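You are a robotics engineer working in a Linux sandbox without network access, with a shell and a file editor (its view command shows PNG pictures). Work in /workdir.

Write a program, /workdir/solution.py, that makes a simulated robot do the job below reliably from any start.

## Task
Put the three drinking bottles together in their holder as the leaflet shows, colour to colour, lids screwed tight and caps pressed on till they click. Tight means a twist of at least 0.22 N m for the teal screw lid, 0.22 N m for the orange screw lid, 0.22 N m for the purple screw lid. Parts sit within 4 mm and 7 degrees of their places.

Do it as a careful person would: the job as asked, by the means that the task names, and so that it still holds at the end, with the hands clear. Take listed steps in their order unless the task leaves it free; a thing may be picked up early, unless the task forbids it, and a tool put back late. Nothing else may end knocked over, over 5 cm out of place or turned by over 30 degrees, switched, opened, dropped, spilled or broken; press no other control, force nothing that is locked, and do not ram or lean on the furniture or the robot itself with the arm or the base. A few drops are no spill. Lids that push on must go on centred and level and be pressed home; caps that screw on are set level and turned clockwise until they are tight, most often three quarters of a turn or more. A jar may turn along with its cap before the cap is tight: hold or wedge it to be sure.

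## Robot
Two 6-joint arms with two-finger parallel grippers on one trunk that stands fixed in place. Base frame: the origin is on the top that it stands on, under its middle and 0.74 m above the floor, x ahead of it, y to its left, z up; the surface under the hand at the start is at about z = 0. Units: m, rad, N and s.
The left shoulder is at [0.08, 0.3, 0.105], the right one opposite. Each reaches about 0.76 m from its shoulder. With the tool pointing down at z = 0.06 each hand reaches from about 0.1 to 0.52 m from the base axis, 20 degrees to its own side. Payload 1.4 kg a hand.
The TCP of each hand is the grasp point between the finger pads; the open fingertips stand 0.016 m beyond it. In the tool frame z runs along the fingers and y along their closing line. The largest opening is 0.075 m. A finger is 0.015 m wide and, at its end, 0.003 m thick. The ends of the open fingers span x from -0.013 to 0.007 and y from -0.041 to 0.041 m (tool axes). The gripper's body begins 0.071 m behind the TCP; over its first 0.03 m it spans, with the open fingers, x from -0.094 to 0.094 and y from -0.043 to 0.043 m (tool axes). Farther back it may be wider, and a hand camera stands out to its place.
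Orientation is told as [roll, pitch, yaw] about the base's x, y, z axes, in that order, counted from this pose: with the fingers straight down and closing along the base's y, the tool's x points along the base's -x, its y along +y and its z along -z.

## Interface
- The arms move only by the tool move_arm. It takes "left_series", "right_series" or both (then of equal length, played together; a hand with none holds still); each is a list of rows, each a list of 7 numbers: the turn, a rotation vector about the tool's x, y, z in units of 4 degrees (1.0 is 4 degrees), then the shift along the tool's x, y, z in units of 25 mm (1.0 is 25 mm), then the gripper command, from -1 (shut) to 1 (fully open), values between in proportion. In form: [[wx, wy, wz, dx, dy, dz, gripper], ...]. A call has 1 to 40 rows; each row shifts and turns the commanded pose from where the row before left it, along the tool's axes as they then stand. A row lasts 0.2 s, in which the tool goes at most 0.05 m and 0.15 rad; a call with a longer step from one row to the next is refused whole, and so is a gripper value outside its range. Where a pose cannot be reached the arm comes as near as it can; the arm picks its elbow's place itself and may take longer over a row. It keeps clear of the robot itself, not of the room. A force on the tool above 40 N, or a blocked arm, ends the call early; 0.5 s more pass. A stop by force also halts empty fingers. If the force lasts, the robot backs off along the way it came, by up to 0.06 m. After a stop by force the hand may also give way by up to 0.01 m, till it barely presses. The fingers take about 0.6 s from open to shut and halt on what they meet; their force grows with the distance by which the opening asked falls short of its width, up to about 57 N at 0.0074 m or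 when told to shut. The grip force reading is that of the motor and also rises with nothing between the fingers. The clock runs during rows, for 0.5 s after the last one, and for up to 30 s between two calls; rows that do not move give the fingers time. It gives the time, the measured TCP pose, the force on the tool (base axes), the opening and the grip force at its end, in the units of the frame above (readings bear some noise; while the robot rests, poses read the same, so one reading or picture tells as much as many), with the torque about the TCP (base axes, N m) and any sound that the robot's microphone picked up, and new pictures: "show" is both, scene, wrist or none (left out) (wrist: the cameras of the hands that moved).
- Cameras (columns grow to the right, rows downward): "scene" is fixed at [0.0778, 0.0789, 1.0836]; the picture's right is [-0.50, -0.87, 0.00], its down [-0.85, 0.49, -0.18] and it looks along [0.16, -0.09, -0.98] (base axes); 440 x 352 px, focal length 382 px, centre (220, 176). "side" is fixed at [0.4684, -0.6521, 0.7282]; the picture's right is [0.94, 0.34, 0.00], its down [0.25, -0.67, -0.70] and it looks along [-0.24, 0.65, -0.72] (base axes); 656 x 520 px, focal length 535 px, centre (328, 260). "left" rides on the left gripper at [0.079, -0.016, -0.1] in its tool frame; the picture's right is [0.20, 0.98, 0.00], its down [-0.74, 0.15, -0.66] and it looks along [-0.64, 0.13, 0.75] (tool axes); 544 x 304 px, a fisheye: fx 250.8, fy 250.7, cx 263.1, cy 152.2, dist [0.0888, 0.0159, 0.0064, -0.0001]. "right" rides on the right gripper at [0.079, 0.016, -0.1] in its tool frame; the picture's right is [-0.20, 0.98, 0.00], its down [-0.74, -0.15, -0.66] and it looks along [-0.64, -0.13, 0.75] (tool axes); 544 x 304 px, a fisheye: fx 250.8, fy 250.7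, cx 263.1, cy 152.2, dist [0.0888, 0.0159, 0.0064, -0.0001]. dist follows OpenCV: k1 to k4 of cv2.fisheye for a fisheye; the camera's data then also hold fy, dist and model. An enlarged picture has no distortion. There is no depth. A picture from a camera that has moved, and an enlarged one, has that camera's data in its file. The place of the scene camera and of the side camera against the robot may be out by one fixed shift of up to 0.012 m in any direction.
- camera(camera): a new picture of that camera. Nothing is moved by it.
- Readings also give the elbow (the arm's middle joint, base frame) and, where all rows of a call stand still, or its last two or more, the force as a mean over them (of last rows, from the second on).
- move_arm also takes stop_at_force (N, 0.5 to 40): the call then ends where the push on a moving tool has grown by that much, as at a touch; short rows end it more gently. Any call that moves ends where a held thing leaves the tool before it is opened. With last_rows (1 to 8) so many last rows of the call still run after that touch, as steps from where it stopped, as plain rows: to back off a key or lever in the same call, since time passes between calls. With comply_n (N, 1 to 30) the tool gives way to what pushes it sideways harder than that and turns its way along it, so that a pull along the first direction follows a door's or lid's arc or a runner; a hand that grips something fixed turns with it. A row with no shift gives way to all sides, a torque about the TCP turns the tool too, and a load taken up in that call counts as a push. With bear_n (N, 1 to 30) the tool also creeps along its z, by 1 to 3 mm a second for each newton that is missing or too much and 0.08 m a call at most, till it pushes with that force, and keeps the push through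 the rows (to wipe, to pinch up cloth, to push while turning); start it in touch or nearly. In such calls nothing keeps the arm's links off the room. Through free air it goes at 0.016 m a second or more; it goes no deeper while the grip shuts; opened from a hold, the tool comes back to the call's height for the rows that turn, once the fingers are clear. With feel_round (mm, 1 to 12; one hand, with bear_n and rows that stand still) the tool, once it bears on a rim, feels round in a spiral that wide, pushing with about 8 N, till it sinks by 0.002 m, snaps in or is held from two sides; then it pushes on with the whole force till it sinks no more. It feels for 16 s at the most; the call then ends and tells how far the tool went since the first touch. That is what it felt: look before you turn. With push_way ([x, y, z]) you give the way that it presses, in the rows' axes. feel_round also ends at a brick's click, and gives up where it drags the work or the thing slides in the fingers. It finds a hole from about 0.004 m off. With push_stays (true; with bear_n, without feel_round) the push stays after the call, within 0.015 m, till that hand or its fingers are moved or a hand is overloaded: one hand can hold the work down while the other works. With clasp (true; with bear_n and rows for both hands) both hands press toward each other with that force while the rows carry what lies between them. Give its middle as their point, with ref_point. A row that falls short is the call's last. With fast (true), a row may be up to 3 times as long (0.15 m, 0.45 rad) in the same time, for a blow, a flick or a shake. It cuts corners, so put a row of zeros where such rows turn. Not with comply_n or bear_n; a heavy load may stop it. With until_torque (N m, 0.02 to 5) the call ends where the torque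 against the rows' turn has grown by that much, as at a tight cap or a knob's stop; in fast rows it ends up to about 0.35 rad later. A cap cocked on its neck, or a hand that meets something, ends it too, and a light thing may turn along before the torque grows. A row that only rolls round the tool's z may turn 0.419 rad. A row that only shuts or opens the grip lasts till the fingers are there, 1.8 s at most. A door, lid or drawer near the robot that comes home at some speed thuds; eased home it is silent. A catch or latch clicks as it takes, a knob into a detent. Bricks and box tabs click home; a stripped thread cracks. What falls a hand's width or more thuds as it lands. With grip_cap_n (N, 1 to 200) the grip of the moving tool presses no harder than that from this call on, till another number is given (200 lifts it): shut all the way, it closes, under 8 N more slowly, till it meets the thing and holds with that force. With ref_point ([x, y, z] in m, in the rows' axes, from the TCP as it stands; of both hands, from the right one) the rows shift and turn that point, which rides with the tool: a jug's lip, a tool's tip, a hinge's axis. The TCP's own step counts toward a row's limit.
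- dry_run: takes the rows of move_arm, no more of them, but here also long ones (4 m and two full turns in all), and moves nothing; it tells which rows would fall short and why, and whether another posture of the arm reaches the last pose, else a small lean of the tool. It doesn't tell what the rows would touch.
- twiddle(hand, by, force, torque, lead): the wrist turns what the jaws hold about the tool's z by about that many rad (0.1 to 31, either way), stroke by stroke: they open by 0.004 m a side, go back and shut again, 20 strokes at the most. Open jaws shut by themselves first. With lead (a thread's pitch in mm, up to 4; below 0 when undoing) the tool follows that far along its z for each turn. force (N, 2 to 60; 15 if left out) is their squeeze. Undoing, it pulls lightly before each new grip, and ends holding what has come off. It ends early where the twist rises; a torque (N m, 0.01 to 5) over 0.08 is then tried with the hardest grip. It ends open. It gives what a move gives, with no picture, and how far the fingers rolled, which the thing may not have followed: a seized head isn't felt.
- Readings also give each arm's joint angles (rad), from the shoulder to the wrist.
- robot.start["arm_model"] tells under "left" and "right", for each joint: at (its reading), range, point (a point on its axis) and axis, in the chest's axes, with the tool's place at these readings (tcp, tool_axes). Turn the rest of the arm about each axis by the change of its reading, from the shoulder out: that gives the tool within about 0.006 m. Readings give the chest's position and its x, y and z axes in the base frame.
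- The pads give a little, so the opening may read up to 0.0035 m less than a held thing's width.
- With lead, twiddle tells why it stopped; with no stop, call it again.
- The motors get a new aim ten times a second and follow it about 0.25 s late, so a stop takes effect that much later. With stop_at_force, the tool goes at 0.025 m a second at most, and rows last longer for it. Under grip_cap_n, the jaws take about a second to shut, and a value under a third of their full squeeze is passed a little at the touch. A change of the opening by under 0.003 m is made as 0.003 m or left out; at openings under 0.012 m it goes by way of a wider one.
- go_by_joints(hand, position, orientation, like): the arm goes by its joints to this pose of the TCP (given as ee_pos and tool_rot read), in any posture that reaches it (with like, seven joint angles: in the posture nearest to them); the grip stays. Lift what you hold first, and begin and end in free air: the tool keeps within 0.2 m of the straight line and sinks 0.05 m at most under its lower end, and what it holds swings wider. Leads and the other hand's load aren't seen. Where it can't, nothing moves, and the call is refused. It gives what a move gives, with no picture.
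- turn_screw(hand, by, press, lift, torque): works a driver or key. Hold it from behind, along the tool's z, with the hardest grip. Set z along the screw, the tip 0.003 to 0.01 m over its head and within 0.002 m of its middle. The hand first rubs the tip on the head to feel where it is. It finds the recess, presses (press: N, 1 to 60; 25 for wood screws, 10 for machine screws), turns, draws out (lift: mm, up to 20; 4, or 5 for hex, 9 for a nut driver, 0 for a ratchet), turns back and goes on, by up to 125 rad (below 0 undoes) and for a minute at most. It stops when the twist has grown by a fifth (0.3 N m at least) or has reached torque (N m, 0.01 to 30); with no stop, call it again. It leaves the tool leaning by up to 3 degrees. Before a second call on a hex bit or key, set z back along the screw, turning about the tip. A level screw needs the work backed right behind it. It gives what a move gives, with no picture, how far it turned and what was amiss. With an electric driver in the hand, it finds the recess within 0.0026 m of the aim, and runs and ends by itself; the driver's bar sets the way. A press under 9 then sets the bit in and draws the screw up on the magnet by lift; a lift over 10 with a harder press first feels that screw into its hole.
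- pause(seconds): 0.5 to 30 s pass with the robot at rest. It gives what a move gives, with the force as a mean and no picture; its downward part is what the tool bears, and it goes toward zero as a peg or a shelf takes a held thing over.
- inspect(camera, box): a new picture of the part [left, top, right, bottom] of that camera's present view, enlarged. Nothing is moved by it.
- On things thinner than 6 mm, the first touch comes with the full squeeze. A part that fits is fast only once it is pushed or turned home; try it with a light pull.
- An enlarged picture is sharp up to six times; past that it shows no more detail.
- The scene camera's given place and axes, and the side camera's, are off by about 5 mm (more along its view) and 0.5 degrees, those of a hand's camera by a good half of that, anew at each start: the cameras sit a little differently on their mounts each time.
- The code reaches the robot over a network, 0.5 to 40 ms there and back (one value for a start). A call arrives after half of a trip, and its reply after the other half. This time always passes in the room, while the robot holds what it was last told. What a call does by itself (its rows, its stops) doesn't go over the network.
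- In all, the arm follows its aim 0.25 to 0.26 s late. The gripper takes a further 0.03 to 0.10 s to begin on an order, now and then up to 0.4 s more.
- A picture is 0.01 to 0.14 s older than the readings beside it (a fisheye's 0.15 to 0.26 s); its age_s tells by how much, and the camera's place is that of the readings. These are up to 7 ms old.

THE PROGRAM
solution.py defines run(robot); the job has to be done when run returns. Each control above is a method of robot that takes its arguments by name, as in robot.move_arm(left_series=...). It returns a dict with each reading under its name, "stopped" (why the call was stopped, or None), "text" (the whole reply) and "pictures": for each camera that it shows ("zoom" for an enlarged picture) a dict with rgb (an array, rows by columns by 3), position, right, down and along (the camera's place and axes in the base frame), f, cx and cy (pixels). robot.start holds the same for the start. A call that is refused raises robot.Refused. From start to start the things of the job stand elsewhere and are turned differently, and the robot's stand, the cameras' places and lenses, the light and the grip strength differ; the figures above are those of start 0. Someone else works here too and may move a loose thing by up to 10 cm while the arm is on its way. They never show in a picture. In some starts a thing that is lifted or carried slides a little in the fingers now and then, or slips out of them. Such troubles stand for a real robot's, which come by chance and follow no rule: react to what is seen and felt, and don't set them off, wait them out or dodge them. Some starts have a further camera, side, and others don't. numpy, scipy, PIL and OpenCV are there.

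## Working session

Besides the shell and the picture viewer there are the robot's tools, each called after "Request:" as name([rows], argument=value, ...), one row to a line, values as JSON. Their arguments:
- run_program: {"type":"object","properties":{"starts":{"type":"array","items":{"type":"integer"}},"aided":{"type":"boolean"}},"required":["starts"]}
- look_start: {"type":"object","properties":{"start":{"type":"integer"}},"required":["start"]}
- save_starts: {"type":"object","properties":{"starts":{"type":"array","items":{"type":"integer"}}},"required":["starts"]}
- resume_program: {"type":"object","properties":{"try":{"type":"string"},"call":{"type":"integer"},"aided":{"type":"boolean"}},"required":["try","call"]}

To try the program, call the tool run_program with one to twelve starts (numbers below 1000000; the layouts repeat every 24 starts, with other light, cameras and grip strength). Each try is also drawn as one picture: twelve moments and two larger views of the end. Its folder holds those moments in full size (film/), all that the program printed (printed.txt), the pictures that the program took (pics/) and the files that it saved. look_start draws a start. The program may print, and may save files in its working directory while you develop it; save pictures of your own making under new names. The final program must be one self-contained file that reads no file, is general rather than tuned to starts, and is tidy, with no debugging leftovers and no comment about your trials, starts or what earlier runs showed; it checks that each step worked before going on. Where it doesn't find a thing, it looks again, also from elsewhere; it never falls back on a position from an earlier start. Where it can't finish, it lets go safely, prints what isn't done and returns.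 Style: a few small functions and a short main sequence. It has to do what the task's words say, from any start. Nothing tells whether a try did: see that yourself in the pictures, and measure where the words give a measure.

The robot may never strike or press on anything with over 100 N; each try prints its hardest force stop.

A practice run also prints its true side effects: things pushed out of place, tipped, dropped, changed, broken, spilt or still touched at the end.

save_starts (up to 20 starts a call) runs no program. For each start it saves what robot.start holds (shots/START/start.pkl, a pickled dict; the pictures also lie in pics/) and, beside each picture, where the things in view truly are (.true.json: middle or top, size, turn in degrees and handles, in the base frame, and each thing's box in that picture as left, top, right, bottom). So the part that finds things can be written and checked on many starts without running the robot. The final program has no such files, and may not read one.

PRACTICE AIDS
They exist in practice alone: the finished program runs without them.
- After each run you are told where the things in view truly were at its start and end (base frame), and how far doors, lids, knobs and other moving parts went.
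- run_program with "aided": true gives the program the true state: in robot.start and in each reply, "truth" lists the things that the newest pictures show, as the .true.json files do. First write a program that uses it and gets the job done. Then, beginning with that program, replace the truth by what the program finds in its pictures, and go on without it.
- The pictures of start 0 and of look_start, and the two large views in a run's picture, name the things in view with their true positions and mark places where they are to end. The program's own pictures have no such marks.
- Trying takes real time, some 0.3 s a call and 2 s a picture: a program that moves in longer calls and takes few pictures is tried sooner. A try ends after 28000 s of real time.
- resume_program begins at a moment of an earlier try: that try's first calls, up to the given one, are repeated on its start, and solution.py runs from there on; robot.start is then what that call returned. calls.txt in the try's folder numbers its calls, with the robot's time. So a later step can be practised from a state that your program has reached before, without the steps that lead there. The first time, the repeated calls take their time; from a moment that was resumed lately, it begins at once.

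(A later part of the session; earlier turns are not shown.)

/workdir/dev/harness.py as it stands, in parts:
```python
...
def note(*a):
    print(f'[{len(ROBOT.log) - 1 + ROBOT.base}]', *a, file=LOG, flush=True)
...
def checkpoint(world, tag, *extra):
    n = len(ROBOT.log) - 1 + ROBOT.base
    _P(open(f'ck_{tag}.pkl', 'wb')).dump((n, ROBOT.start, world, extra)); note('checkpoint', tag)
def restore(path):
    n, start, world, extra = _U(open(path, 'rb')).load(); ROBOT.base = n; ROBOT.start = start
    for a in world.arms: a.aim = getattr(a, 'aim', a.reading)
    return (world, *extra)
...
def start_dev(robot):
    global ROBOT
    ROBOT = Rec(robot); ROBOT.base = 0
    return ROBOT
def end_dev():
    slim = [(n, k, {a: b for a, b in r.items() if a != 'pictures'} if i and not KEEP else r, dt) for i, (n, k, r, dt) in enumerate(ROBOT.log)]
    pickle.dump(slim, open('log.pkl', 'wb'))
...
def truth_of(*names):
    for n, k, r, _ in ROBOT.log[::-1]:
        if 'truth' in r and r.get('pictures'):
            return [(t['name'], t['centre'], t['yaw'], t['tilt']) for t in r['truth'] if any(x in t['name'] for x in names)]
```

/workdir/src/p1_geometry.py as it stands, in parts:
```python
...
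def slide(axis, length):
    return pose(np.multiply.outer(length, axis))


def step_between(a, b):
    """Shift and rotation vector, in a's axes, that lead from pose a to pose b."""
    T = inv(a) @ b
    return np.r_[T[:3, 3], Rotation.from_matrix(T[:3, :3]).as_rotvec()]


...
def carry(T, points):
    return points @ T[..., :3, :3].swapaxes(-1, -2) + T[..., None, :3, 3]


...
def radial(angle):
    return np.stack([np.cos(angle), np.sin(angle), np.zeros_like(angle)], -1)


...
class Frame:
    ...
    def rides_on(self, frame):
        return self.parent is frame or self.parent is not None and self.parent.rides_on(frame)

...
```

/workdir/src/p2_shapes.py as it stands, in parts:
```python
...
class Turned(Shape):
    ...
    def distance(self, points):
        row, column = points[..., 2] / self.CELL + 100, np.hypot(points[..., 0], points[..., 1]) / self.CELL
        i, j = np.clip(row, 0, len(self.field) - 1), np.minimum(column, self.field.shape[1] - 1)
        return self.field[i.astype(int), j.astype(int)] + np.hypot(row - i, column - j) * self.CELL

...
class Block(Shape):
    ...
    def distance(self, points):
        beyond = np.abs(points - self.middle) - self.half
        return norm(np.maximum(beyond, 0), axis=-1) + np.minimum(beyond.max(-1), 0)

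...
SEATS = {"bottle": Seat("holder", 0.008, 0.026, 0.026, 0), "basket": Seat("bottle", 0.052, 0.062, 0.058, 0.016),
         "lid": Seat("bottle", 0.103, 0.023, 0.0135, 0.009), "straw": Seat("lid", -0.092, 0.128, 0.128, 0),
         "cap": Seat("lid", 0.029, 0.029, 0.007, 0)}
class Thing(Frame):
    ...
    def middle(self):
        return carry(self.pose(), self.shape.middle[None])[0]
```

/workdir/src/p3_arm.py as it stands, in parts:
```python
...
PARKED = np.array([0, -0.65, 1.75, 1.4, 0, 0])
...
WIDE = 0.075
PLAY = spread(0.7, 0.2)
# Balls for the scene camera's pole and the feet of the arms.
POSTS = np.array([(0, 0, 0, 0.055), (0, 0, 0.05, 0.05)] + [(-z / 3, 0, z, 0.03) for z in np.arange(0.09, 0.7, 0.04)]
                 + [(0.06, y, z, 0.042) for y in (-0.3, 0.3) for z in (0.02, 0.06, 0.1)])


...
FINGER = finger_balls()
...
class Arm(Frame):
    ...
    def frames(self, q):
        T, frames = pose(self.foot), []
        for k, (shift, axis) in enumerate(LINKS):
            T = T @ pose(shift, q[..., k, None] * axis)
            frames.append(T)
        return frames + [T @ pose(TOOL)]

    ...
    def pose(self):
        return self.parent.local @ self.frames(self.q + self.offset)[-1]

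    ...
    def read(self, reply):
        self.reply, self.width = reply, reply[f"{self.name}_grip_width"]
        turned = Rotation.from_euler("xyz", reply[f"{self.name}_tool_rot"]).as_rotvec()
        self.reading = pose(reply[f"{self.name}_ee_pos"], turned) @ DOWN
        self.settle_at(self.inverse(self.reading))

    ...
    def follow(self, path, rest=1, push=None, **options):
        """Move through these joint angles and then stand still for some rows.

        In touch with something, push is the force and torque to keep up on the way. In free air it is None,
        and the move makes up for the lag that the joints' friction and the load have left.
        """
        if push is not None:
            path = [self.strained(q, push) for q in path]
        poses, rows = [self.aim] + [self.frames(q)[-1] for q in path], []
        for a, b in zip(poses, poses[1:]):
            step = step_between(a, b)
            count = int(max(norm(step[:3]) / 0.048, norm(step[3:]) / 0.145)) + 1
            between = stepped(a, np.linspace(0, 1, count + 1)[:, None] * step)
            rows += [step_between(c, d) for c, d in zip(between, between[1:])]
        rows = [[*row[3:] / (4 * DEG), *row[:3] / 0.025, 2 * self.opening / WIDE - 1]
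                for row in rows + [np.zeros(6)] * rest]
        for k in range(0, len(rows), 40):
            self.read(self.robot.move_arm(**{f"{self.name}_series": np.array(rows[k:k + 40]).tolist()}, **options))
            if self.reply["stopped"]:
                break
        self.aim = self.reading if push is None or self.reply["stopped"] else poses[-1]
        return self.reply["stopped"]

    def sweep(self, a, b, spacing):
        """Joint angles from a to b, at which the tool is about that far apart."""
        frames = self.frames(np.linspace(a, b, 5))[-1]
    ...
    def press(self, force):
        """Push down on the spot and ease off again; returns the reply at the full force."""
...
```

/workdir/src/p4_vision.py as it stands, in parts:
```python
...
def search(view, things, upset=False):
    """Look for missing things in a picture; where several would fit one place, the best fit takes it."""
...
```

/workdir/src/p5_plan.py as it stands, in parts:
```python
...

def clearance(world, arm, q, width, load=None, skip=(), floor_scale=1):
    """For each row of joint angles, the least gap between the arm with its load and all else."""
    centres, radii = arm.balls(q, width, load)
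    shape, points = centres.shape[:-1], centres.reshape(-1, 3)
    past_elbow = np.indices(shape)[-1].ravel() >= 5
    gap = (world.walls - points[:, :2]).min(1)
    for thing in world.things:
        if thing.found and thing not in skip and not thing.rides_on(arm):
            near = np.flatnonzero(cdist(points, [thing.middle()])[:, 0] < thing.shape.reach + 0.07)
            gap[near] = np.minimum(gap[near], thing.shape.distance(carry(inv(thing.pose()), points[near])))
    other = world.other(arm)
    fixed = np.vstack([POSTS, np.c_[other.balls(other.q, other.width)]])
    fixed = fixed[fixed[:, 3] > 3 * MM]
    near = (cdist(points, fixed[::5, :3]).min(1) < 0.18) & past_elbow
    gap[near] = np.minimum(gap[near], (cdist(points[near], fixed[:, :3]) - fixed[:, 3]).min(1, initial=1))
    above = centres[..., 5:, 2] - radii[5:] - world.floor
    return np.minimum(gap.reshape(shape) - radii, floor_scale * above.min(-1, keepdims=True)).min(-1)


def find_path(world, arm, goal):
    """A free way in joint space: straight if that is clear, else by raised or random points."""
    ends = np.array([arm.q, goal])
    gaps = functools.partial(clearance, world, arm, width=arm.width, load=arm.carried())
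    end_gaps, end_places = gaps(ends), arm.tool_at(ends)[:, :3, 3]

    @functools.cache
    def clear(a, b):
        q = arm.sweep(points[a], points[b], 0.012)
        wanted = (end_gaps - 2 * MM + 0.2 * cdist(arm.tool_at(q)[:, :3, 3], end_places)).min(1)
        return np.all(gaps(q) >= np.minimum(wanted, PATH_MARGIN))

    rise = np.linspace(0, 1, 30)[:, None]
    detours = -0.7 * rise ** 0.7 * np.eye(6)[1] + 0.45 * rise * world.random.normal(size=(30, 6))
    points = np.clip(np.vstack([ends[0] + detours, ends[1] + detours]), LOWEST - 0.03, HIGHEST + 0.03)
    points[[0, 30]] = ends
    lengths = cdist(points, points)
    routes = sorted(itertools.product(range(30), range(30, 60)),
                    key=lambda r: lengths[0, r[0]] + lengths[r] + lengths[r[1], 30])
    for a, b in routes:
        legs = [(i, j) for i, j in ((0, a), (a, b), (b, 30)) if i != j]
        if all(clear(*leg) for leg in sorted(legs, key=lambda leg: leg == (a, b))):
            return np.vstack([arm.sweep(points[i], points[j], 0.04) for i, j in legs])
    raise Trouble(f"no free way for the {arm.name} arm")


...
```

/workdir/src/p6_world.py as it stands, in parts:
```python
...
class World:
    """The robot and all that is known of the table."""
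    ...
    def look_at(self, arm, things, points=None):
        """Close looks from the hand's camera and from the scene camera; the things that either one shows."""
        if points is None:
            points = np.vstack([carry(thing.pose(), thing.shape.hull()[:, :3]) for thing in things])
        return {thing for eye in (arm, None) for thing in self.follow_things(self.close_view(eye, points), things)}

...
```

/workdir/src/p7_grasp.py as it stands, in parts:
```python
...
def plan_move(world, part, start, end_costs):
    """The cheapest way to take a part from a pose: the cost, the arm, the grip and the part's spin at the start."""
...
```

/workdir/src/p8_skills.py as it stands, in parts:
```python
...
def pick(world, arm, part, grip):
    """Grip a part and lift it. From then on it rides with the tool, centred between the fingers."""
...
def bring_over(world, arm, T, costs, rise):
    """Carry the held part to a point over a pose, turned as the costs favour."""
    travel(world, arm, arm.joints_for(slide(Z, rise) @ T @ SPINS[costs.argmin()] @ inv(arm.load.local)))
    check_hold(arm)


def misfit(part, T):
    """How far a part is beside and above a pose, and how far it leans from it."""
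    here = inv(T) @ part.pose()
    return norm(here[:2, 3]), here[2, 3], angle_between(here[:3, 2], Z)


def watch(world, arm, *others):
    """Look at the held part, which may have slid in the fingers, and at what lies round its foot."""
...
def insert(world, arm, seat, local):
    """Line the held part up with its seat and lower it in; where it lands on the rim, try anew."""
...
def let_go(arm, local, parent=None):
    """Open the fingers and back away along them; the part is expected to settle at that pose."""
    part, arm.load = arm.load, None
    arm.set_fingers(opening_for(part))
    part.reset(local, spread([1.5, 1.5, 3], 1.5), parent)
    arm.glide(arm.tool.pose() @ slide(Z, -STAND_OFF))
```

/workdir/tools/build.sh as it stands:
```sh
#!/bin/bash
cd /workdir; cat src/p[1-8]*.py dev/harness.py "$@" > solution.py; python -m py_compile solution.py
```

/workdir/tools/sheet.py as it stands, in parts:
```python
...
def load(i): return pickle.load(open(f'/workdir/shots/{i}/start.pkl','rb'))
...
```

```bash
cd /workdir && export OMP_NUM_THREADS=1 OPENBLAS_NUM_THREADS=1 && python - <<'EOF'
import re
p='src/p3_arm.py'; s=open(p).read()
s=s.replace('''# Balls for the scene camera's pole and the feet of the arms.
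POSTS = np.array([(0, 0, 0, 0.055), (0, 0, 0.05, 0.05)] + [(-z / 3, 0, z, 0.03) for z in np.arange(0.09, 0.7, 0.04)]
                 + [(0.06, y, z, 0.042) for y in (-0.3, 0.3) for z in (0.02, 0.06, 0.1)])
''','''# Balls (x, y, z, radius) for the scene camera's pole and the feet of the arms.
POLE = np.array([(0, 0, 0, 0.055), (0, 0, 0.05, 0.05)] + [(-z / 3, 0, z, 0.03) for z in np.arange(0.09, 0.7, 0.04)])
FEET = np.array([(0.06, y, z, 0.042) for y in (-0.3, 0.3) for z in (0.02, 0.06, 0.1)])
POSTS = np.vstack([POLE, FEET])
''')
s=s.replace('''        self.aim = self.reading if push is None or self.reply["stopped"] else poses[-1]
        return self.reply["stopped"]
''','''        self.aim = self.reading if push is None or self.reply["stopped"] else poses[-1]
        if push is None and norm(step_between(self.reading, poses[-1])[:3]) > 0.025:
            return self.reply["stopped"] or "it fell short"
        return self.reply["stopped"]
''')
open(p,'w').write(s)
p='src/p5_plan.py'; s=open(p).read()
a=s.index('def clearance'); b=s.index('def find_path')
s=s[:a]+'''def self_clearance(world, arm, q, centres, radii):
    """The gap that an arm's balls leave to the margins within which the robot refuses to near itself."""
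    other, hand = world.other(arm), slice(10, None)
    gap = np.inf
    for own, balls, margin in ((slice(None), POLE, 0.028 + 0.08 * POLE[:, 2]), (hand, FEET, 0.031),
                               (slice(None), np.c_[other.balls(other.q, other.width)][:38], 0.025)):
        apart = cdist(centres[..., own, :].reshape(-1, 3), balls[:, :3]) - balls[:, 3] - margin
        gap = np.minimum(gap, (apart.min(1).reshape(q.shape[:-1] + (-1,)) - radii[own]).min(-1))
    folded = norm(centres[..., hand, None, :] - centres[..., None, :3, :], axis=-1) - radii[hand, None] - radii[:3]
    wrist = ((arm.frames(q)[5][..., :3, 3] - arm.foot) * radial(q[..., 0])).sum(-1)
    return np.minimum(gap, np.minimum(folded.min((-2, -1)) - 0.012, wrist - 0.025))


def clearance(world, arm, q, width, load=None, skip=(), floor_scale=1):
    """For each row of joint angles, the least gap between the arm with its load and all else."""
    centres, radii = arm.balls(q, width, load)
    points = centres.reshape(-1, 3)
    gap = (world.walls - points[:, :2]).min(1)
    for thing in world.things:
        if thing.found and thing not in skip and not thing.rides_on(arm):
            near = np.flatnonzero(cdist(points, [thing.middle()])[:, 0] < thing.shape.reach + 0.07)
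            gap[near] = np.minimum(gap[near], thing.shape.distance(carry(inv(thing.pose()), points[near])))
    above = centres[..., 5:, 2] - radii[5:] - world.floor
    return np.min([(gap.reshape(centres.shape[:-1]) - radii).min(-1), floor_scale * above.min(-1),
                   self_clearance(world, arm, q, centres, radii)], 0)


'''+s[b:]
open(p,'w').write(s)
EOF
cat > dev/t_self2.py <<'EOF'
import pickle, re, collections, glob, time
exec(''.join(open(f).read() for f in sorted(glob.glob('/workdir/src/p[1-8]*.py'))))
np.set_printoptions(precision=3, suppress=True, linewidth=200)
class R: start = pickle.load(open(glob.glob('/workdir/shots/5/start.pkl')[0], 'rb'))
world = World(R); world.floor = -1; world.walls = np.array([5, 5])
for a in world.arms: a.q = PARKED
print([len(b) for _, b in a.links], len(FINGER), clearance(world, a, PARKED[None], WIDE))
L = pickle.load(open('/workdir/runs/019_start5/dry.pkl', 'rb'))
bad = []; ok = []
t = time.time()
for name, path, oq, rep in L:
    arm = world.arms[name == 'right']
    m = re.search(r'\(row (\d+): ([^;]*); short by ([\d.]+) m and ([\d.]+)', rep['text'])
    if m:
        k = int(m.group(1)); g = clearance(world, arm, path[:k + 1], WIDE).min()
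        bad.append((g, m.group(2), path[k]))
    else: ok.append(clearance(world, arm, path, WIDE).min())
print(time.time() - t)
print(np.percentile([b[0] for b in bad], [0, 10, 50, 90, 97, 100]), np.percentile(ok, [0, 10, 25, 50]))
for b in sorted(bad, key=lambda b: -b[0])[:14]: print(b)
EOF
python dev/t_self2.py
```

```text
[5, 5, 3, 29] 38 [0.046]
3.0503454208374023
[-0.342 -0.132 -0.028 -0.009 -0.005  0.045] [-0.303 -0.046 -0.022  0.003]
(np.float64(0.04450015503518185), 'the arm would meet the other arm', array([-1.223,  1.31 ,  0.619, -0.678,  0.063,  0.275]))
(np.float64(0.020390310093752508), 'the arm would meet the other arm', array([ 1.216,  0.805,  1.206,  0.235, -0.58 , -0.383]))
(np.float64(0.01386220114356751), 'the arm would meet the other arm', array([-1.247,  0.793,  0.925,  1.049,  0.243,  1.732]))
(np.float64(0.006702530370908552), 'the arm would meet the other arm', array([ 1.2  ,  0.891,  0.734,  0.904,  0.182, -1.433]))
(np.float64(0.001858024475191105), 'the arm would meet the other arm', array([ 1.234,  0.999,  1.023, -0.288, -0.502,  1.88 ]))
(np.float64(0.0009843560952716018), 'the arm would meet the other arm', array([ 1.28 ,  0.84 ,  1.241, -0.498, -0.549, -0.784]))
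(np.float64(0.0007172252333977058), 'the arm would meet the other arm', array([ 1.172,  0.943,  0.844,  0.003, -0.373,  0.421]))
(np.float64(5.64931003624999e-05), "the arm would meet the robot's body", array([ 1.389, -0.046,  2.295,  1.459,  0.397,  1.029]))
(np.float64(-0.0013490999002210013), "the arm would meet the robot's body", array([ 0.043, -0.483,  2.804,  1.053, -1.037,  0.924]))
(np.float64(-0.002428574912947439), "the arm would meet the robot's body", array([ 0.432, -0.556,  2.401,  1.306, -0.334,  0.308]))
(np.float64(-0.002508698730093125), "the arm would meet the robot's body", array([-0.936, -0.216,  2.33 ,  1.273,  0.19 , -0.167]))
(np.float64(-0.0028727221752999303), "the arm would meet the robot's body", array([-0.873, -1.072,  2.598,  1.075, -0.056,  1.495]))
(np.float64(-0.004575572480111182), "the arm would meet the robot's body", array([-0.257, -0.827,  2.253,  1.446, -0.024, -0.568]))
(np.float64(-0.004634623243655905), 'the arm would meet the other arm', array([ 1.275,  0.936,  1.086, -0.587, -0.093, -0.065]))
```

```bash
cd /workdir && export OMP_NUM_THREADS=1 OPENBLAS_NUM_THREADS=1 && python - <<'EOF'
p='src/p5_plan.py'; s=open(p).read()
a=s.index('def self_clearance'); b=s.index('def clearance')
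s=s[:a]+'''def gap_to_balls(centres, radii, balls, margin):
    points = centres.reshape(-1, 3)
    gap, near = np.ones(len(points)), cdist(points, balls[::5, :3]).min(1) < 0.22
    gap[near] = (cdist(points[near], balls[:, :3]) - balls[:, 3] - margin).min(1)
    return (gap.reshape(centres.shape[:-1]) - radii).min(-1)


def self_clearance(world, arm, q, centres, radii):
    """The gap that an arm's balls leave to the margins within which the robot refuses to near itself."""
    other, hand, sizes = world.other(arm), centres[..., 10:, :], radii[10:]
    folded = norm(hand[..., None, :] - centres[..., None, :3, :], axis=-1) - sizes[:, None] - radii[:3]
    wrist_out = ((arm.frames(q)[5][..., :3, 3] - arm.foot) * radial(q[..., 0])).sum(-1)
    return np.min([gap_to_balls(centres, radii, POLE, 0.028 + 0.08 * POLE[:, 2]),
                   gap_to_balls(centres, radii, np.c_[other.balls(other.q, other.width)][::2], 0.025),
                   gap_to_balls(hand, sizes, FEET, 0.031), folded.min((-2, -1)) - 0.012, wrist_out - 0.025], 0)


'''+s[b:]
open(p,'w').write(s)
EOF
python dev/t_self2.py | head -8
cat > dev/x9.py <<'EOF'
def bring(world, part, seat, local):
    goal = seat.pose() @ local
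    costs = functools.partial(seat_costs, world, part, goal)
    t0 = time.time()
    cost, arm, grip, turn = plan_move(world, part, part.pose(), costs)
    note('plan', part.name, cost, arm.name, grip[:3, 2:].T.ravel(), time.time() - t0)
    pick(world, arm, part, turn @ grip)
    bring_over(world, arm, goal, costs(arm, inv(part.local)[None]), SEATS[part.kind].clear + .03)
    insert(world, arm, seat, local)
    return arm
def run(robot):
    global CAP_PUSH
    CAP_PUSH = 20
    robot = start_dev(robot)
    try:
        world, = restore('/workdir/runs/018_start5/ck_straw.pkl')
        lid = world.parts['lid'][0]
        part = world.parts['cap'][0]; local = slide(Z, .029)
        arm = bring(world, part, lid, local)
        checkpoint(world, 'cap', arm, part)
        for f in (5, 9, 13, 17, 21, 25):
            arm.press(f); watch(world, arm, lid); note(f, misfit(part, lid.pose() @ local), truth_of('teal dust', 'teal screw'))
        let_go(arm, local, lid); world.look_at(arm, [part, lid]); note(part.local[:3, 2:].T)
    finally:
        end_dev()
EOF
tools/build.sh dev/x9.py
```

```text
[5, 5, 3, 29] 38 [0.046]
2.0741286277770996
[-0.342 -0.132 -0.03  -0.01  -0.006  0.   ] [-0.303 -0.046 -0.026 -0.002]
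(np.float64(5.64931003624999e-05), "the arm would meet the robot's body", array([ 1.389, -0.046,  2.295,  1.459,  0.397,  1.029]))
(np.float64(-0.0013490999002210013), "the arm would meet the robot's body", array([ 0.043, -0.483,  2.804,  1.053, -1.037,  0.924]))
(np.float64(-0.002428574912947439), "the arm would meet the robot's body", array([ 0.432, -0.556,  2.401,  1.306, -0.334,  0.308]))
(np.float64(-0.002508698730093125), "the arm would meet the robot's body", array([-0.936, -0.216,  2.33 ,  1.273,  0.19 , -0.167]))
(np.float64(-0.0028727221752999303), "the arm would meet the robot's body", array([-0.873, -1.072,  2.598,  1.075, -0.056,  1.495]))
```

Request:
resume_program(try="018_start5", call=331, aided=true)

```text
start 5: the program ran to its end; ended at 475 s after 66 calls; force stops 0; side effects: none; picture: runs/020_start5/film.png
truly, at the start (base frame, m): teal drinking bottle middle [0.428, 0.298, 0.065], turned -90.0 degrees; white fruit basket middle [0.182, 0.268, 0.037], turned 53.0 degrees; white straw middle [0.46, -0.205, 0.083], turned -88.0 degrees; orange drinking bottle middle [0.48, 0.191, 0.065], turned 168.0 degrees; white fruit basket middle [0.306, 0.298, 0.045], turned -90.0 degrees; white straw middle [0.463, -0.281, 0.083], turned -88.0 degrees; purple drinking bottle middle [0.436, 0.393, 0.065], turned 171.0 degrees; white fruit basket middle [0.375, 0.198, 0.045], turned -106.0 degrees; white straw middle [0.465, -0.357, 0.083], turned -88.0 degrees; teal screw lid middle [0.378, -0.36, 0.026], turned -88.0 degrees; teal dust cap middle [0.288, -0.39, 0.026], turned -50.0 degrees; orange screw lid middle [0.373, -0.208, 0.026], turned -88.0 degrees; orange dust cap middle [0.225, -0.41, 0.022], turned 86.0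 degrees; purple screw lid middle [0.376, -0.284, 0.026], turned -88.0 degrees; purple dust cap middle [0.296, -0.278, 0.026], turned 135.0 degrees; grey bottle board middle [0.368, 0.298, 0.025], turned -90.0 degrees
truly, at the end (base frame, m): teal drinking bottle middle [0.35, 0.094, 0.065], turned -18.0 degrees; white fruit basket middle [0.182, 0.268, 0.037], turned 53.0 degrees; white straw middle [0.35, 0.094, 0.093], turned -43.0 degrees; orange drinking bottle middle [0.349, 0.008, 0.065], turned 141.0 degrees; white fruit basket middle [0.306, 0.298, 0.045], turned -90.0 degrees; white straw middle [0.463, -0.281, 0.083], turned -88.0 degrees; purple drinking bottle middle [0.436, 0.393, 0.065], turned 171.0 degrees; white straw middle [0.465, -0.357, 0.083], turned -88.0 degrees; teal screw lid middle [0.35, 0.094, 0.128], turned 38.0 degrees; teal dust cap middle [0.35, 0.094, 0.158], turned 25.0 degrees; orange screw lid middle [0.373, -0.208, 0.026], turned -88.0 degrees; orange dust cap middle [0.225, -0.41, 0.022], turned 86.0 degrees; purple screw lid middle [0.376, -0.284, 0.026], turned -88.0 degrees; purple dust cap middle [0.296, -0.278, 0.026], turned 135.0 degrees; wooden bottle holder middle [0.34, 0.008, 0.017], turned -90.0 degrees; grey bottle board middle [0.368, 0.298, 0.025], turned -90.0 degrees
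```

```bash
cd /workdir && cut -c1-260 runs/020_start5/notes.txt
```

```text
[331] plan teal cap 1.4206206454762014 right [ 0.6428  0.     -0.766   0.      0.      0.029 ] 0.6871695518493652
[333]   move right 6 err [-1.3  0.1  3.9] [-0.  -0.1 -0.1] F [0.7, 0.8, 0.8] T [-0.01, 0.0, 0.01] w 0.0605  
[334]   see hand tC:81 oC:89
[335]   see scene tC:81 oC:75 pC:65
[336]   move right 2 err [ 1.2  1.2 -2.2] [ 0.3 -0.4  0.2] F [-0.1, -1.2, 0.9] T [0.03, 0.01, 0.0] w 0.0605  
[337]   see hand tC:84 oC:89
[338]   see scene tC:77 pC:64
[339]   move right 2 err [-0.2 -0.9  0.9] [-0.1  0.1 -0.2] F [-1.0, -1.0, 1.5] T [0.03, 0.01, 0.0] w 0.0605  
[340] width 0.0369 59.8
[341]   move right 3 err [-2.4 -1.  -2.1] [ 0.1  0.6 -0.1] F [0.6, 0.7, -1.1] T [-0.01, -0.01, -0.06] w 0.0369  
[342]   move right 17 err [-0.5  1.8 -0.2] [ 0.1 -0.2  0.3] F [-1.8, -1.7, -1.6] T [0.02, -0.03, 0.03] w 0.0369  
[343]   see hand pB:69 K:64 tL:68 S:66 tC:58 U:49
[344]   see scene H:74 tB:71 tL:70 tC:81
[345]   move right 2 err [ 0.5  1.9 -3.5] [-0.6  0.3 -0.1] F [1.9, 3.5, 1.0] T [-0.03, 0.04, -0.05] w 0.0369  
[346]   see hand K:62 tL:73 tC:58 U:49
[347]   see scene H:71 tB:70 tL:74 tC:77
[347] line up [ 2.0626 34.1243  0.8866]
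[348]   move right 1 err [-0.5 -1.5  0.9] [ 0.2  0.  -0.1] F [0.9, 1.0, 0.6] T [0.0, 0.0, -0.04] w 0.0369  
[349]   move right 1 err [-0.1 -0.8  2.4] [-0.1 -0.3  0. ] F [-0.8, -0.9, -1.5] T [0.02, 0.0, -0.03] w 0.0369  
[350]   see hand K:62 tL:72 S:64 tC:59 U:48
[351]   see scene H:72 tB:68 tL:73 tC:84
[351] line up [ 1.8408 39.777   0.351 ]
[352]   move right 2 err [ 1.7  0.8 -3.4] [-0.3  0.2  0. ] F [2.3, 0.9, 1.3] T [-0.01, -0.02, 0.02] w 0.0369  
[353]   move right 1 err [-0.4 -0.5  1.1] [ 0.3 -0.  -0.1] F [0.9, 0.1, 0.3] T [0.0, 0.0, 0.04] w 0.0369  
[354]   see hand K:63 tL:72 tC:56
[355]   see scene H:70 tB:67 tL:81 tC:80
[355] line up [ 0.8071 14.1715  0.1682]
[356]   move right 1 err [ 0.  -0.6  0.2] [ 0.2 -0.   0. ] F [-0.4, -0.6, -0.2] T [-0.04, -0.03, 0.02] w 0.0369  
[357]   move right 1 err [-1.3  0.1  2.6] [0. 0. 0.] F [-0.9, -1.5, -0.9] T [-0.01, -0.02, 0.04] w 0.0369  
[358]   move right 1 err [-0.6  0.1  0.1] [ 0.   0.1 -0.1] F [1.0, 0.1, -0.8] T [0.0, 0.02, -0.03] w 0.0369  
[359]   move right 1 err [-0.2 -0.3 -1.5] [-0.2  0.2 -0. ] F [1.1, 0.3, 0.8] T [0.0, 0.02, 0.02] w 0.0369  
[360]   see hand K:63 tL:71 tC:59
[361]   see scene H:69 tB:72 tL:79 tC:87
[361] line up [ 0.943  10.2005  0.2715]
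[362]   move right 1 err [-0.6  0.1 -1.2] [-0.2 -0.1 -0.1] F [-0.1, -0.5, -1.5] T [-0.02, 0.04, -0.01] w 0.0369  
[363]   move right 1 err [0.  0.  1.3] [ 0.1 -0.2  0.2] F [-0.9, -0.3, -1.2] T [0.03, 0.01, -0.01] w 0.0369  
[364]   see hand K:63 tL:73 tC:58
[365]   see scene H:70 tB:68 tL:80 tC:84
[365] line up [ 0.5269 14.7395  0.2289]
[366]   move right 2 err [0.8 0.5 7.3] [ 0.7 -0.7 -0.1] F [1.9, 1.4, 3.6] T [-0.13, 0.09, -0.08] w 0.0369 push 
[367]   move right 1 err [-0.3 -0.1  0.2] [0.  0.1 0.1] F [1.1, 0.3, 1.1] T [-0.03, 0.0, -0.03] w 0.0369 push 
[368]   see hand K:65 tL:74 tC:60
[369]   see scene H:70 tB:71 tL:80 tC:84
[369] trial [0.5896 1.4126 0.9209] [('teal dust cap', [0.351, 0.096, 0.159], 25.0, 1), ('orange dust cap', [0.225, -0.41, 0.022], 86.0, 13), ('purple dust cap', [0.296, -0.278, 0.026], 135.0, 0)]
[369] checkpoint cap
[370]   move right 4 err [ 4.1  9.1 26. ] [ 4.3 -2.8  0.6] F [1.0, 1.0, 5.1] T [-0.03, 0.05, -0.01] w 0.0369 push 
[371]   move right 1 err [0.3 0.5 0.3] [ 0.1  0.1 -0. ] F [0.7, 0.1, -0.4] T [-0.01, -0.01, 0.0] w 0.0369 push 
[372]   see hand K:65 tL:75 tC:58
[373]   see scene H:69 tB:70 tL:80 tC:83
[373] 5 (np.float64(0.0009647223224985076), np.float64(0.0014735723064374096), np.float64(0.01719603382287237)) [('teal screw lid', [0.351, 0.096, 0.129], 38.0, 1), ('teal dust cap', [0.351, 0.096, 0.159], 25.0, 1)]
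[374]   move right 4 err [ 6.5 14.  46.4] [ 8.3 -5.4  0.9] F [1.1, 1.2, 9.4] T [-0.06, 0.0, -0.05] w 0.0369 push 
[375]   move right 1 err [-1.4 -0.7 -0.1] [-0.1  0.3  0.1] F [0.3, -0.3, -1.2] T [0.03, 0.03, 0.02] w 0.0369 push 
[376]   see hand K:69 tL:75 tC:58
[377]   see scene H:70 tB:67 tL:78 tC:85
[377] 9 (np.float64(0.00045594512417893935), np.float64(0.001393276474128069), np.float64(0.01339214027753093)) [('teal screw lid', [0.351, 0.095, 0.128], 38.0, 0), ('teal dust cap', [0.35, 0.095, 0.159], 25.0, 1)]
[378]   move right 4 err [ 8.9 18.2 66.1] [11.8 -7.7  1.1] F [2.8, 2.7, 14.1] T [-0.12, 0.04, 0.03] w 0.0369 push ['heard: snap']
[379]   move right 1 err [ 0.5 -0.6 -1.4] [-0.2  0.2 -0. ] F [2.2, 2.2, 0.6] T [-0.02, 0.05, 0.0] w 0.0369 push 
[380]   see hand K:68 tL:78 tC:55
[381]   see scene H:70 tB:71 tL:75 tC:84
[381] 13 (np.float64(0.0005048654870906537), np.float64(0.00024193749838219425), np.float64(0.007236551756205565)) [('teal screw lid', [0.351, 0.095, 0.129], 38.0, 0), ('teal dust cap', [0.351, 0.095, 0.158], 25.0, 0)]
[382]   move right 4 err [ 9.1 19.4 86.7] [ 15.5 -10.1   1.4] F [0.1, 1.8, 16.0] T [-0.13, 0.06, -0.01] w 0.0369 push 
[383]   move right 1 err [ 0.2 -1.  -0. ] [ 0.3 -0.  -0.2] F [2.2, 1.0, 0.6] T [-0.1, 0.0, 0.06] w 0.0369 push 
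[384]   see hand K:67 tL:74 tC:55
[385]   see scene H:70 tB:77 tL:70 tC:84
[385] 17 (np.float64(0.000978893305221295), np.float64(0.0005146607086730648), np.float64(0.010017652425197952)) [('teal screw lid', [0.351, 0.094, 0.129], 38.0, 0), ('teal dust cap', [0.351, 0.094, 0.158], 25.0, 0)]
[386]   move right 4 err [  9.   21.5 105.3] [ 19.1 -12.1   1.8] F [0.0, 0.6, 19.7] T [-0.14, -0.01, -0.01] w 0.0369 push 
[387]   move right 1 err [-0.2 -0.1  0.2] [ 0.1 -0.  -0.1] F [1.5, 1.6, 0.4] T [-0.03, 0.03, 0.0] w 0.0369 push 
[388]   see hand K:64 tL:74 tC:56
[389]   see scene H:69 tB:80 tL:66 tC:85
[389] 21 (np.float64(0.001079597896562337), np.float64(0.0006249809512727245), np.float64(0.010567886812614289)) [('teal screw lid', [0.351, 0.094, 0.129], 38.0, 1), ('teal dust cap', [0.351, 0.093, 0.158], 24.0, 1)]
[390]   move right 4 err [  9.9  22.2 122.1] [ 22.7 -14.3   1.9] F [-2.3, -1.9, 20.2] T [-0.16, -0.02, -0.08] w 0.0369 push 
[391]   move right 1 err [ 0.3 -1.  -0.3] [-0.1  0.1  0.2] F [-4.6, -4.1, -5.0] T [0.07, -0.02, -0.03] w 0.0369 push 
[392]   see hand K:67 tL:72 tC:54
[393]   see scene H:69 tB:75 tL:36 tC:85
[393] 25 (np.float64(0.0014446350758314213), np.float64(0.0007112968159014021), np.float64(0.010032270309320633)) [('teal screw lid', [0.35, 0.093, 0.129], 38.0, 1), ('teal dust cap', [0.35, 0.093, 0.158], 25.0, 1)]
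[395]   move right 4 err [ 1.2  1.7 -1.5] [ 0.1 -0.  -0.1] F [0.0, -0.9, -0.1] T [-0.06, -0.02, -0.03] w 0.0611  
[396]   see hand pB:81 K:66 tL:82 tC:82 U:37
[397]   see scene H:67 tB:75 oB:77 tL:81 tC:81
[397] [[-0.0003  0.0025  1.    ]
 [-0.0001 -0.0004  0.0292]]
```

```bash
cd /workdir && grep push runs/017_start5/notes.txt | cut -c1-200 | tail -42; ls -la --time-style=full-iso runs/020_start5 | head -20; ls -la --time-style=full-iso solution.py
```

```text
[177]   move right 1 err [-0.1  0.2  1.1] [ 0.3 -0.1 -0.1] F [0.2, -1.0, 0.1] T [0.02, -0.04, -0.01] w 0.0558 push 
[191]   move left 16 err [-0.9 -1.1 -0.3] [-0.1 -0.1  0.4] F [-0.5, 0.0, 4.5] T [0.07, 0.12, 0.06] w 0.0558 push 
[193]   move left 1 err [-0.7 -1.4  0.6] [-0.5 -0.   0.2] F [0.1, -0.6, 0.1] T [-0.07, 0.05, 0.04] w 0.0558 push 
[198]   move left 16 err [-0.4 -2.1 -1.9] [ 0.1 -0.1  0.3] F [-0.7, 0.0, 4.1] T [0.01, 0.03, 0.03] w 0.0558 push 
[200]   move left 1 err [-1.  -2.7 -0.9] [-0.2  0.   0.1] F [-0.5, 1.1, 0.2] T [-0.09, 0.01, -0.04] w 0.0558 push 
[205]   move left 16 err [ 0.1 -0.5 -1.8] [0.2 0.4 0.2] F [-1.5, -0.6, 3.9] T [-0.01, -0.05, 0.03] w 0.0552 push 
[207]   move left 1 err [ 0.4 -1.1 -0.9] [-0.   0.4  0.1] F [3.2, -2.0, 1.0] T [0.03, 0.02, 0.0] w 0.0552 push 
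[212]   move left 16 err [-0.4 -0.9 -1.6] [0.  0.1 0.6] F [-1.4, -0.1, 4.9] T [0.04, 0.06, 0.02] w 0.0542 push 
[214]   move left 1 err [-0.8 -2.3 -0.6] [-0.   0.1  0.2] F [1.3, -0.5, -1.1] T [-0.01, 0.03, -0.03] w 0.0542 push 
[219]   move left 16 err [-0.2 -1.2 -1.7] [-0.   0.   0.3] F [-1.3, 0.1, 3.9] T [0.04, 0.01, 0.02] w 0.0558 push 
[221]   move left 1 err [-0.  -1.7 -0.8] [-0.3  0.   0.4] F [-1.3, 0.3, -0.8] T [-0.02, 0.03, 0.07] w 0.0558 push 
[226]   move left 16 err [-0.2 -1.9 -1.4] [0.1 0.3 0.1] F [-1.6, -0.5, 3.8] T [-0.01, 0.03, 0.02] w 0.0558 push 
[228]   move left 1 err [-0.4 -2.3 -0.8] [-0.2  0.2  0.3] F [-1.1, 0.4, 0.3] T [0.01, -0.01, 0.02] w 0.0558 push 
[233]   move left 16 err [-0.8  0.1 -1.5] [-0.3  0.1  0.4] F [-1.4, 0.0, 2.9] T [0.02, -0.01, 0.03] w 0.0549 push 
[235]   move left 1 err [-0.5 -0.5 -0.8] [-0.5  0.4  0.3] F [-0.8, 0.3, -0.9] T [-0.04, -0.01, 0.04] w 0.0549 push 
[240]   move left 6 err [ 0.1 -1.6 -0.5] [0.2 0.  0.4] F [1.9, -1.2, 7.3] T [-0.02, 0.12, 0.01] w 0.0549 push 
[242]   move left 5 err [-0.1 -0.9 -1.1] [-0.1  0.   0.7] F [-1.8, -1.1, 3.9] T [0.0, 0.1, 0.05] w 0.0549 push 
[244]   move left 5 err [-0.5 -1.6 -1.4] [0.2 0.1 0.9] F [-0.5, -0.1, 5.9] T [0.02, 0.09, 0.03] w 0.0549 push 
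[246]   move left 1 err [-0.9 -2.5 -0.5] [-0.   0.1  0.7] F [-0.1, -0.8, 1.5] T [0.02, 0.07, 0.05] w 0.0549 push 
[251]   move left 6 err [-0.1 -1.  -1.5] [0.4 0.3 0. ] F [1.2, -0.4, 10.7] T [0.12, 0.1, 0.06] w 0.0558 push 
[253]   move left 5 err [ 0.  -0.6 -1.9] [0.2 0.1 0.3] F [0.2, -0.5, 10.5] T [0.19, 0.11, 0.02] w 0.0558 push 
[255]   move left 5 err [ 0.1 -0.7 -2.3] [0.4 0.2 0.3] F [-1.7, 0.1, 9.8] T [0.04, 0.04, 0.04] w 0.0558 push 
[257]   move left 1 err [-0.  -1.5 -0.6] [-0.2  0.  -0. ] F [6.1, -2.0, 3.1] T [0.05, 0.02, -0.05] w 0.0558 push 
[262]   move left 6 err [-1.  -0.  -3.3] [0.8 0.3 0.6] F [0.0, -1.6, 19.2] T [0.08, 0.04, 0.06] w 0.0558 push 
[264]   move left 5 err [-0.5 -0.7 -3.6] [0.8 0.2 0.8] F [-1.3, 0.7, 17.9] T [0.0, -0.04, 0.0] w 0.0558 push 
[266]   move left 5 err [-0.6  0.2 -3.6] [0.8 0.5 1.6] F [-2.3, 0.2, 17.7] T [0.06, -0.14, 0.22] w 0.0555 push 
[268]   move left 1 err [ 0.1 -2.3 -1.3] [0.1 0.1 0.5] F [-2.9, 0.9, 0.3] T [-0.1, -0.02, 0.1] w 0.0555 push 
[273]   move left 6 err [-3.1  1.7 -8. ] [0.8 1.1 2.1] F [-2.5, -0.3, 23.0] T [0.23, -0.19, 0.37] w 0.0542 push 
[275]   move left 5 err [-2.2  1.8 -8.1] [0.9 1.4 2.4] F [-1.2, -0.4, 23.3] T [-0.13, -0.29, 0.36] w 0.0542 push 
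[277]   move left 5 err [-1.7  0.7 -7.8] [0.9 1.6 2.2] F [-1.5, -0.5, 24.3] T [-0.18, -0.03, 0.28] w 0.0542 push 
[279]   move left 1 err [ 1.  -1.7  0.5] [-0.6  0.3  0.5] F [0.0, -0.9, -0.3] T [0.0, -0.02, 0.05] w 0.0542 push 
[284]   move left 6 err [-4.5  1.9 -8.4] [1.3 2.  2.9] F [0.0, -2.2, 24.2] T [0.11, -0.22, 0.39] w 0.0552 push 
[286]   move left 5 err [-3.6  2.8 -8.6] [1.8 1.8 2.3] F [-1.6, 0.1, 22.9] T [-0.21, -0.31, 0.23] w 0.0552 push 
[288]   move left 5 err [-1.9  2.2 -8.5] [2.3 1.6 2.1] F [-2.9, 0.8, 21.8] T [-0.27, -0.47, 0.41] w 0.0552 push 
[290]   move left 1 err [ 0.9 -0.6 -0.3] [0.8 0.2 1.3] F [0.0, 0.8, 0.4] T [0.02, -0.06, 0.09] w 0.0552 push 
total 4380
drwxr-xr-x  5 agent agent    4096 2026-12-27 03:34:26.691971025 +0000 .
drwxr-xr-x 33 agent agent    4096 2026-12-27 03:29:59.847961272 +0000 ..
-rw-r--r--  1 agent agent    7963 1970-01-01 00:00:00.000000000 +0000 calls.txt
-rw-r--r--  1 agent agent 3022082 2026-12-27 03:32:28.513664480 +0000 ck_cap.pkl
drwxr-xr-x  2 agent agent    4096 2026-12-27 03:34:26.675971025 +0000 film
-rw-r--r--  1 agent agent 1102396 1970-01-01 00:00:00.000000000 +0000 film.png
-rw-r--r--  1 agent agent  244289 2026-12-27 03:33:59.667970037 +0000 log.pkl
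-rw-r--r--  1 agent agent    6653 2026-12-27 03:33:59.666545276 +0000 notes.txt
drwxr-xr-x  2 agent agent    4096 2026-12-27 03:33:59.663970037 +0000 ov
drwxr-xr-x  2 agent agent    4096 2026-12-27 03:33:59.235507112 +0000 pics
-rw-r--r--  1 agent agent       0 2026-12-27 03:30:00.369808030 +0000 printed.txt
-rw-r--r--  1 agent agent   73549 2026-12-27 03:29:59.851526480 +0000 solution.py
-rw-r--r-- 1 agent agent 73549 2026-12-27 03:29:35.079021387 +0000 solution.py
```

```bash
cd /workdir && python -c "
import pickle, collections
for run in ('020_start5','018_start5','017_start5','010_start5'):
    L=pickle.load(open(f'runs/{run}/log.pkl','rb'))
    d=collections.defaultdict(list)
    for n,k,r,dt in L[1:]: d[n+' '+str(k.get('camera',''))].append(dt)
    print(run,{k:(len(v),round(sum(v)/len(v),2)) for k,v in d.items()})
"; sed -n 332,400p runs/020_start5/calls.txt | tr '\n' ';'; nproc; uptime
```

```text
020_start5 {'move_arm ': (34, 3.45), 'inspect right': (16, 1.49), 'inspect scene': (16, 1.41)}
018_start5 {'move_arm ': (25, 2.15), 'inspect right': (9, 1.39), 'inspect scene': (9, 0.72)}
017_start5 {'move_arm ': (92, 5.42), 'inspect left': (4, 1.81), 'inspect scene': (4, 1.23), 'camera left': (22, 1.8)}
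010_start5 {'move_arm ': (36, 2.55), 'inspect scene': (25, 1.04), 'camera left': (2, 1.29), 'camera right': (4, 1.98), 'inspect right': (4, 1.52), 'inspect left': (6, 1.47)}
332 418.8 s move_arm;333 421.0 s move_arm;334 421.0 s inspect;335 421.2 s inspect;336 422.6 s move_arm;337 422.6 s inspect;338 422.8 s inspect;339 424.1 s move_arm;340 425.2 s move_arm;341 426.6 s move_arm;342 430.9 s move_arm;343 431.0 s inspect;344 431.4 s inspect;345 432.9 s move_arm;346 432.9 s inspect;347 433.3 s inspect;348 434.6 s move_arm;349 435.5 s move_arm;350 435.5 s inspect;351 435.9 s inspect;352 437.5 s move_arm;353 438.4 s move_arm;354 438.4 s inspect;355 438.8 s inspect;356 440.1 s move_arm;357 441.1 s move_arm;358 442.0 s move_arm;359 442.9 s move_arm;360 443.0 s inspect;361 443.4 s inspect;362 444.6 s move_arm;363 445.6 s move_arm;364 445.6 s inspect;365 446.0 s inspect;366 447.5 s move_arm;367 448.4 s move_arm;368 448.4 s inspect;369 448.8 s inspect;370 450.9 s move_arm;371 451.8 s move_arm;372 451.8 s inspect;373 452.2 s inspect;374 454.3 s move_arm;375 455.4 s move_arm;376 455.5 s inspect;377 455.9 s inspect;378 457.9 s move_arm;379 459.1 s move_arm;380 459.1 s inspect;381 459.5 s inspect;382 461.6 s move_arm;383 462.9 s move_arm;384 462.9 s inspect;385 463.3 s inspect;386 465.4 s move_arm;387 466.8 s move_arm;388 466.8 s inspect;389 467.2 s inspect;390 469.3 s move_arm;391 470.8 s move_arm;392 470.9 s inspect;393 471.2 s inspect;394 472.5 s move_arm;395 474.1 s move_arm;396 474.1 s inspect;397 474.6 s inspect;2
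 03:36:21 up  3:28,  0 users,  load average: 0.01, 0.05, 0.04
```

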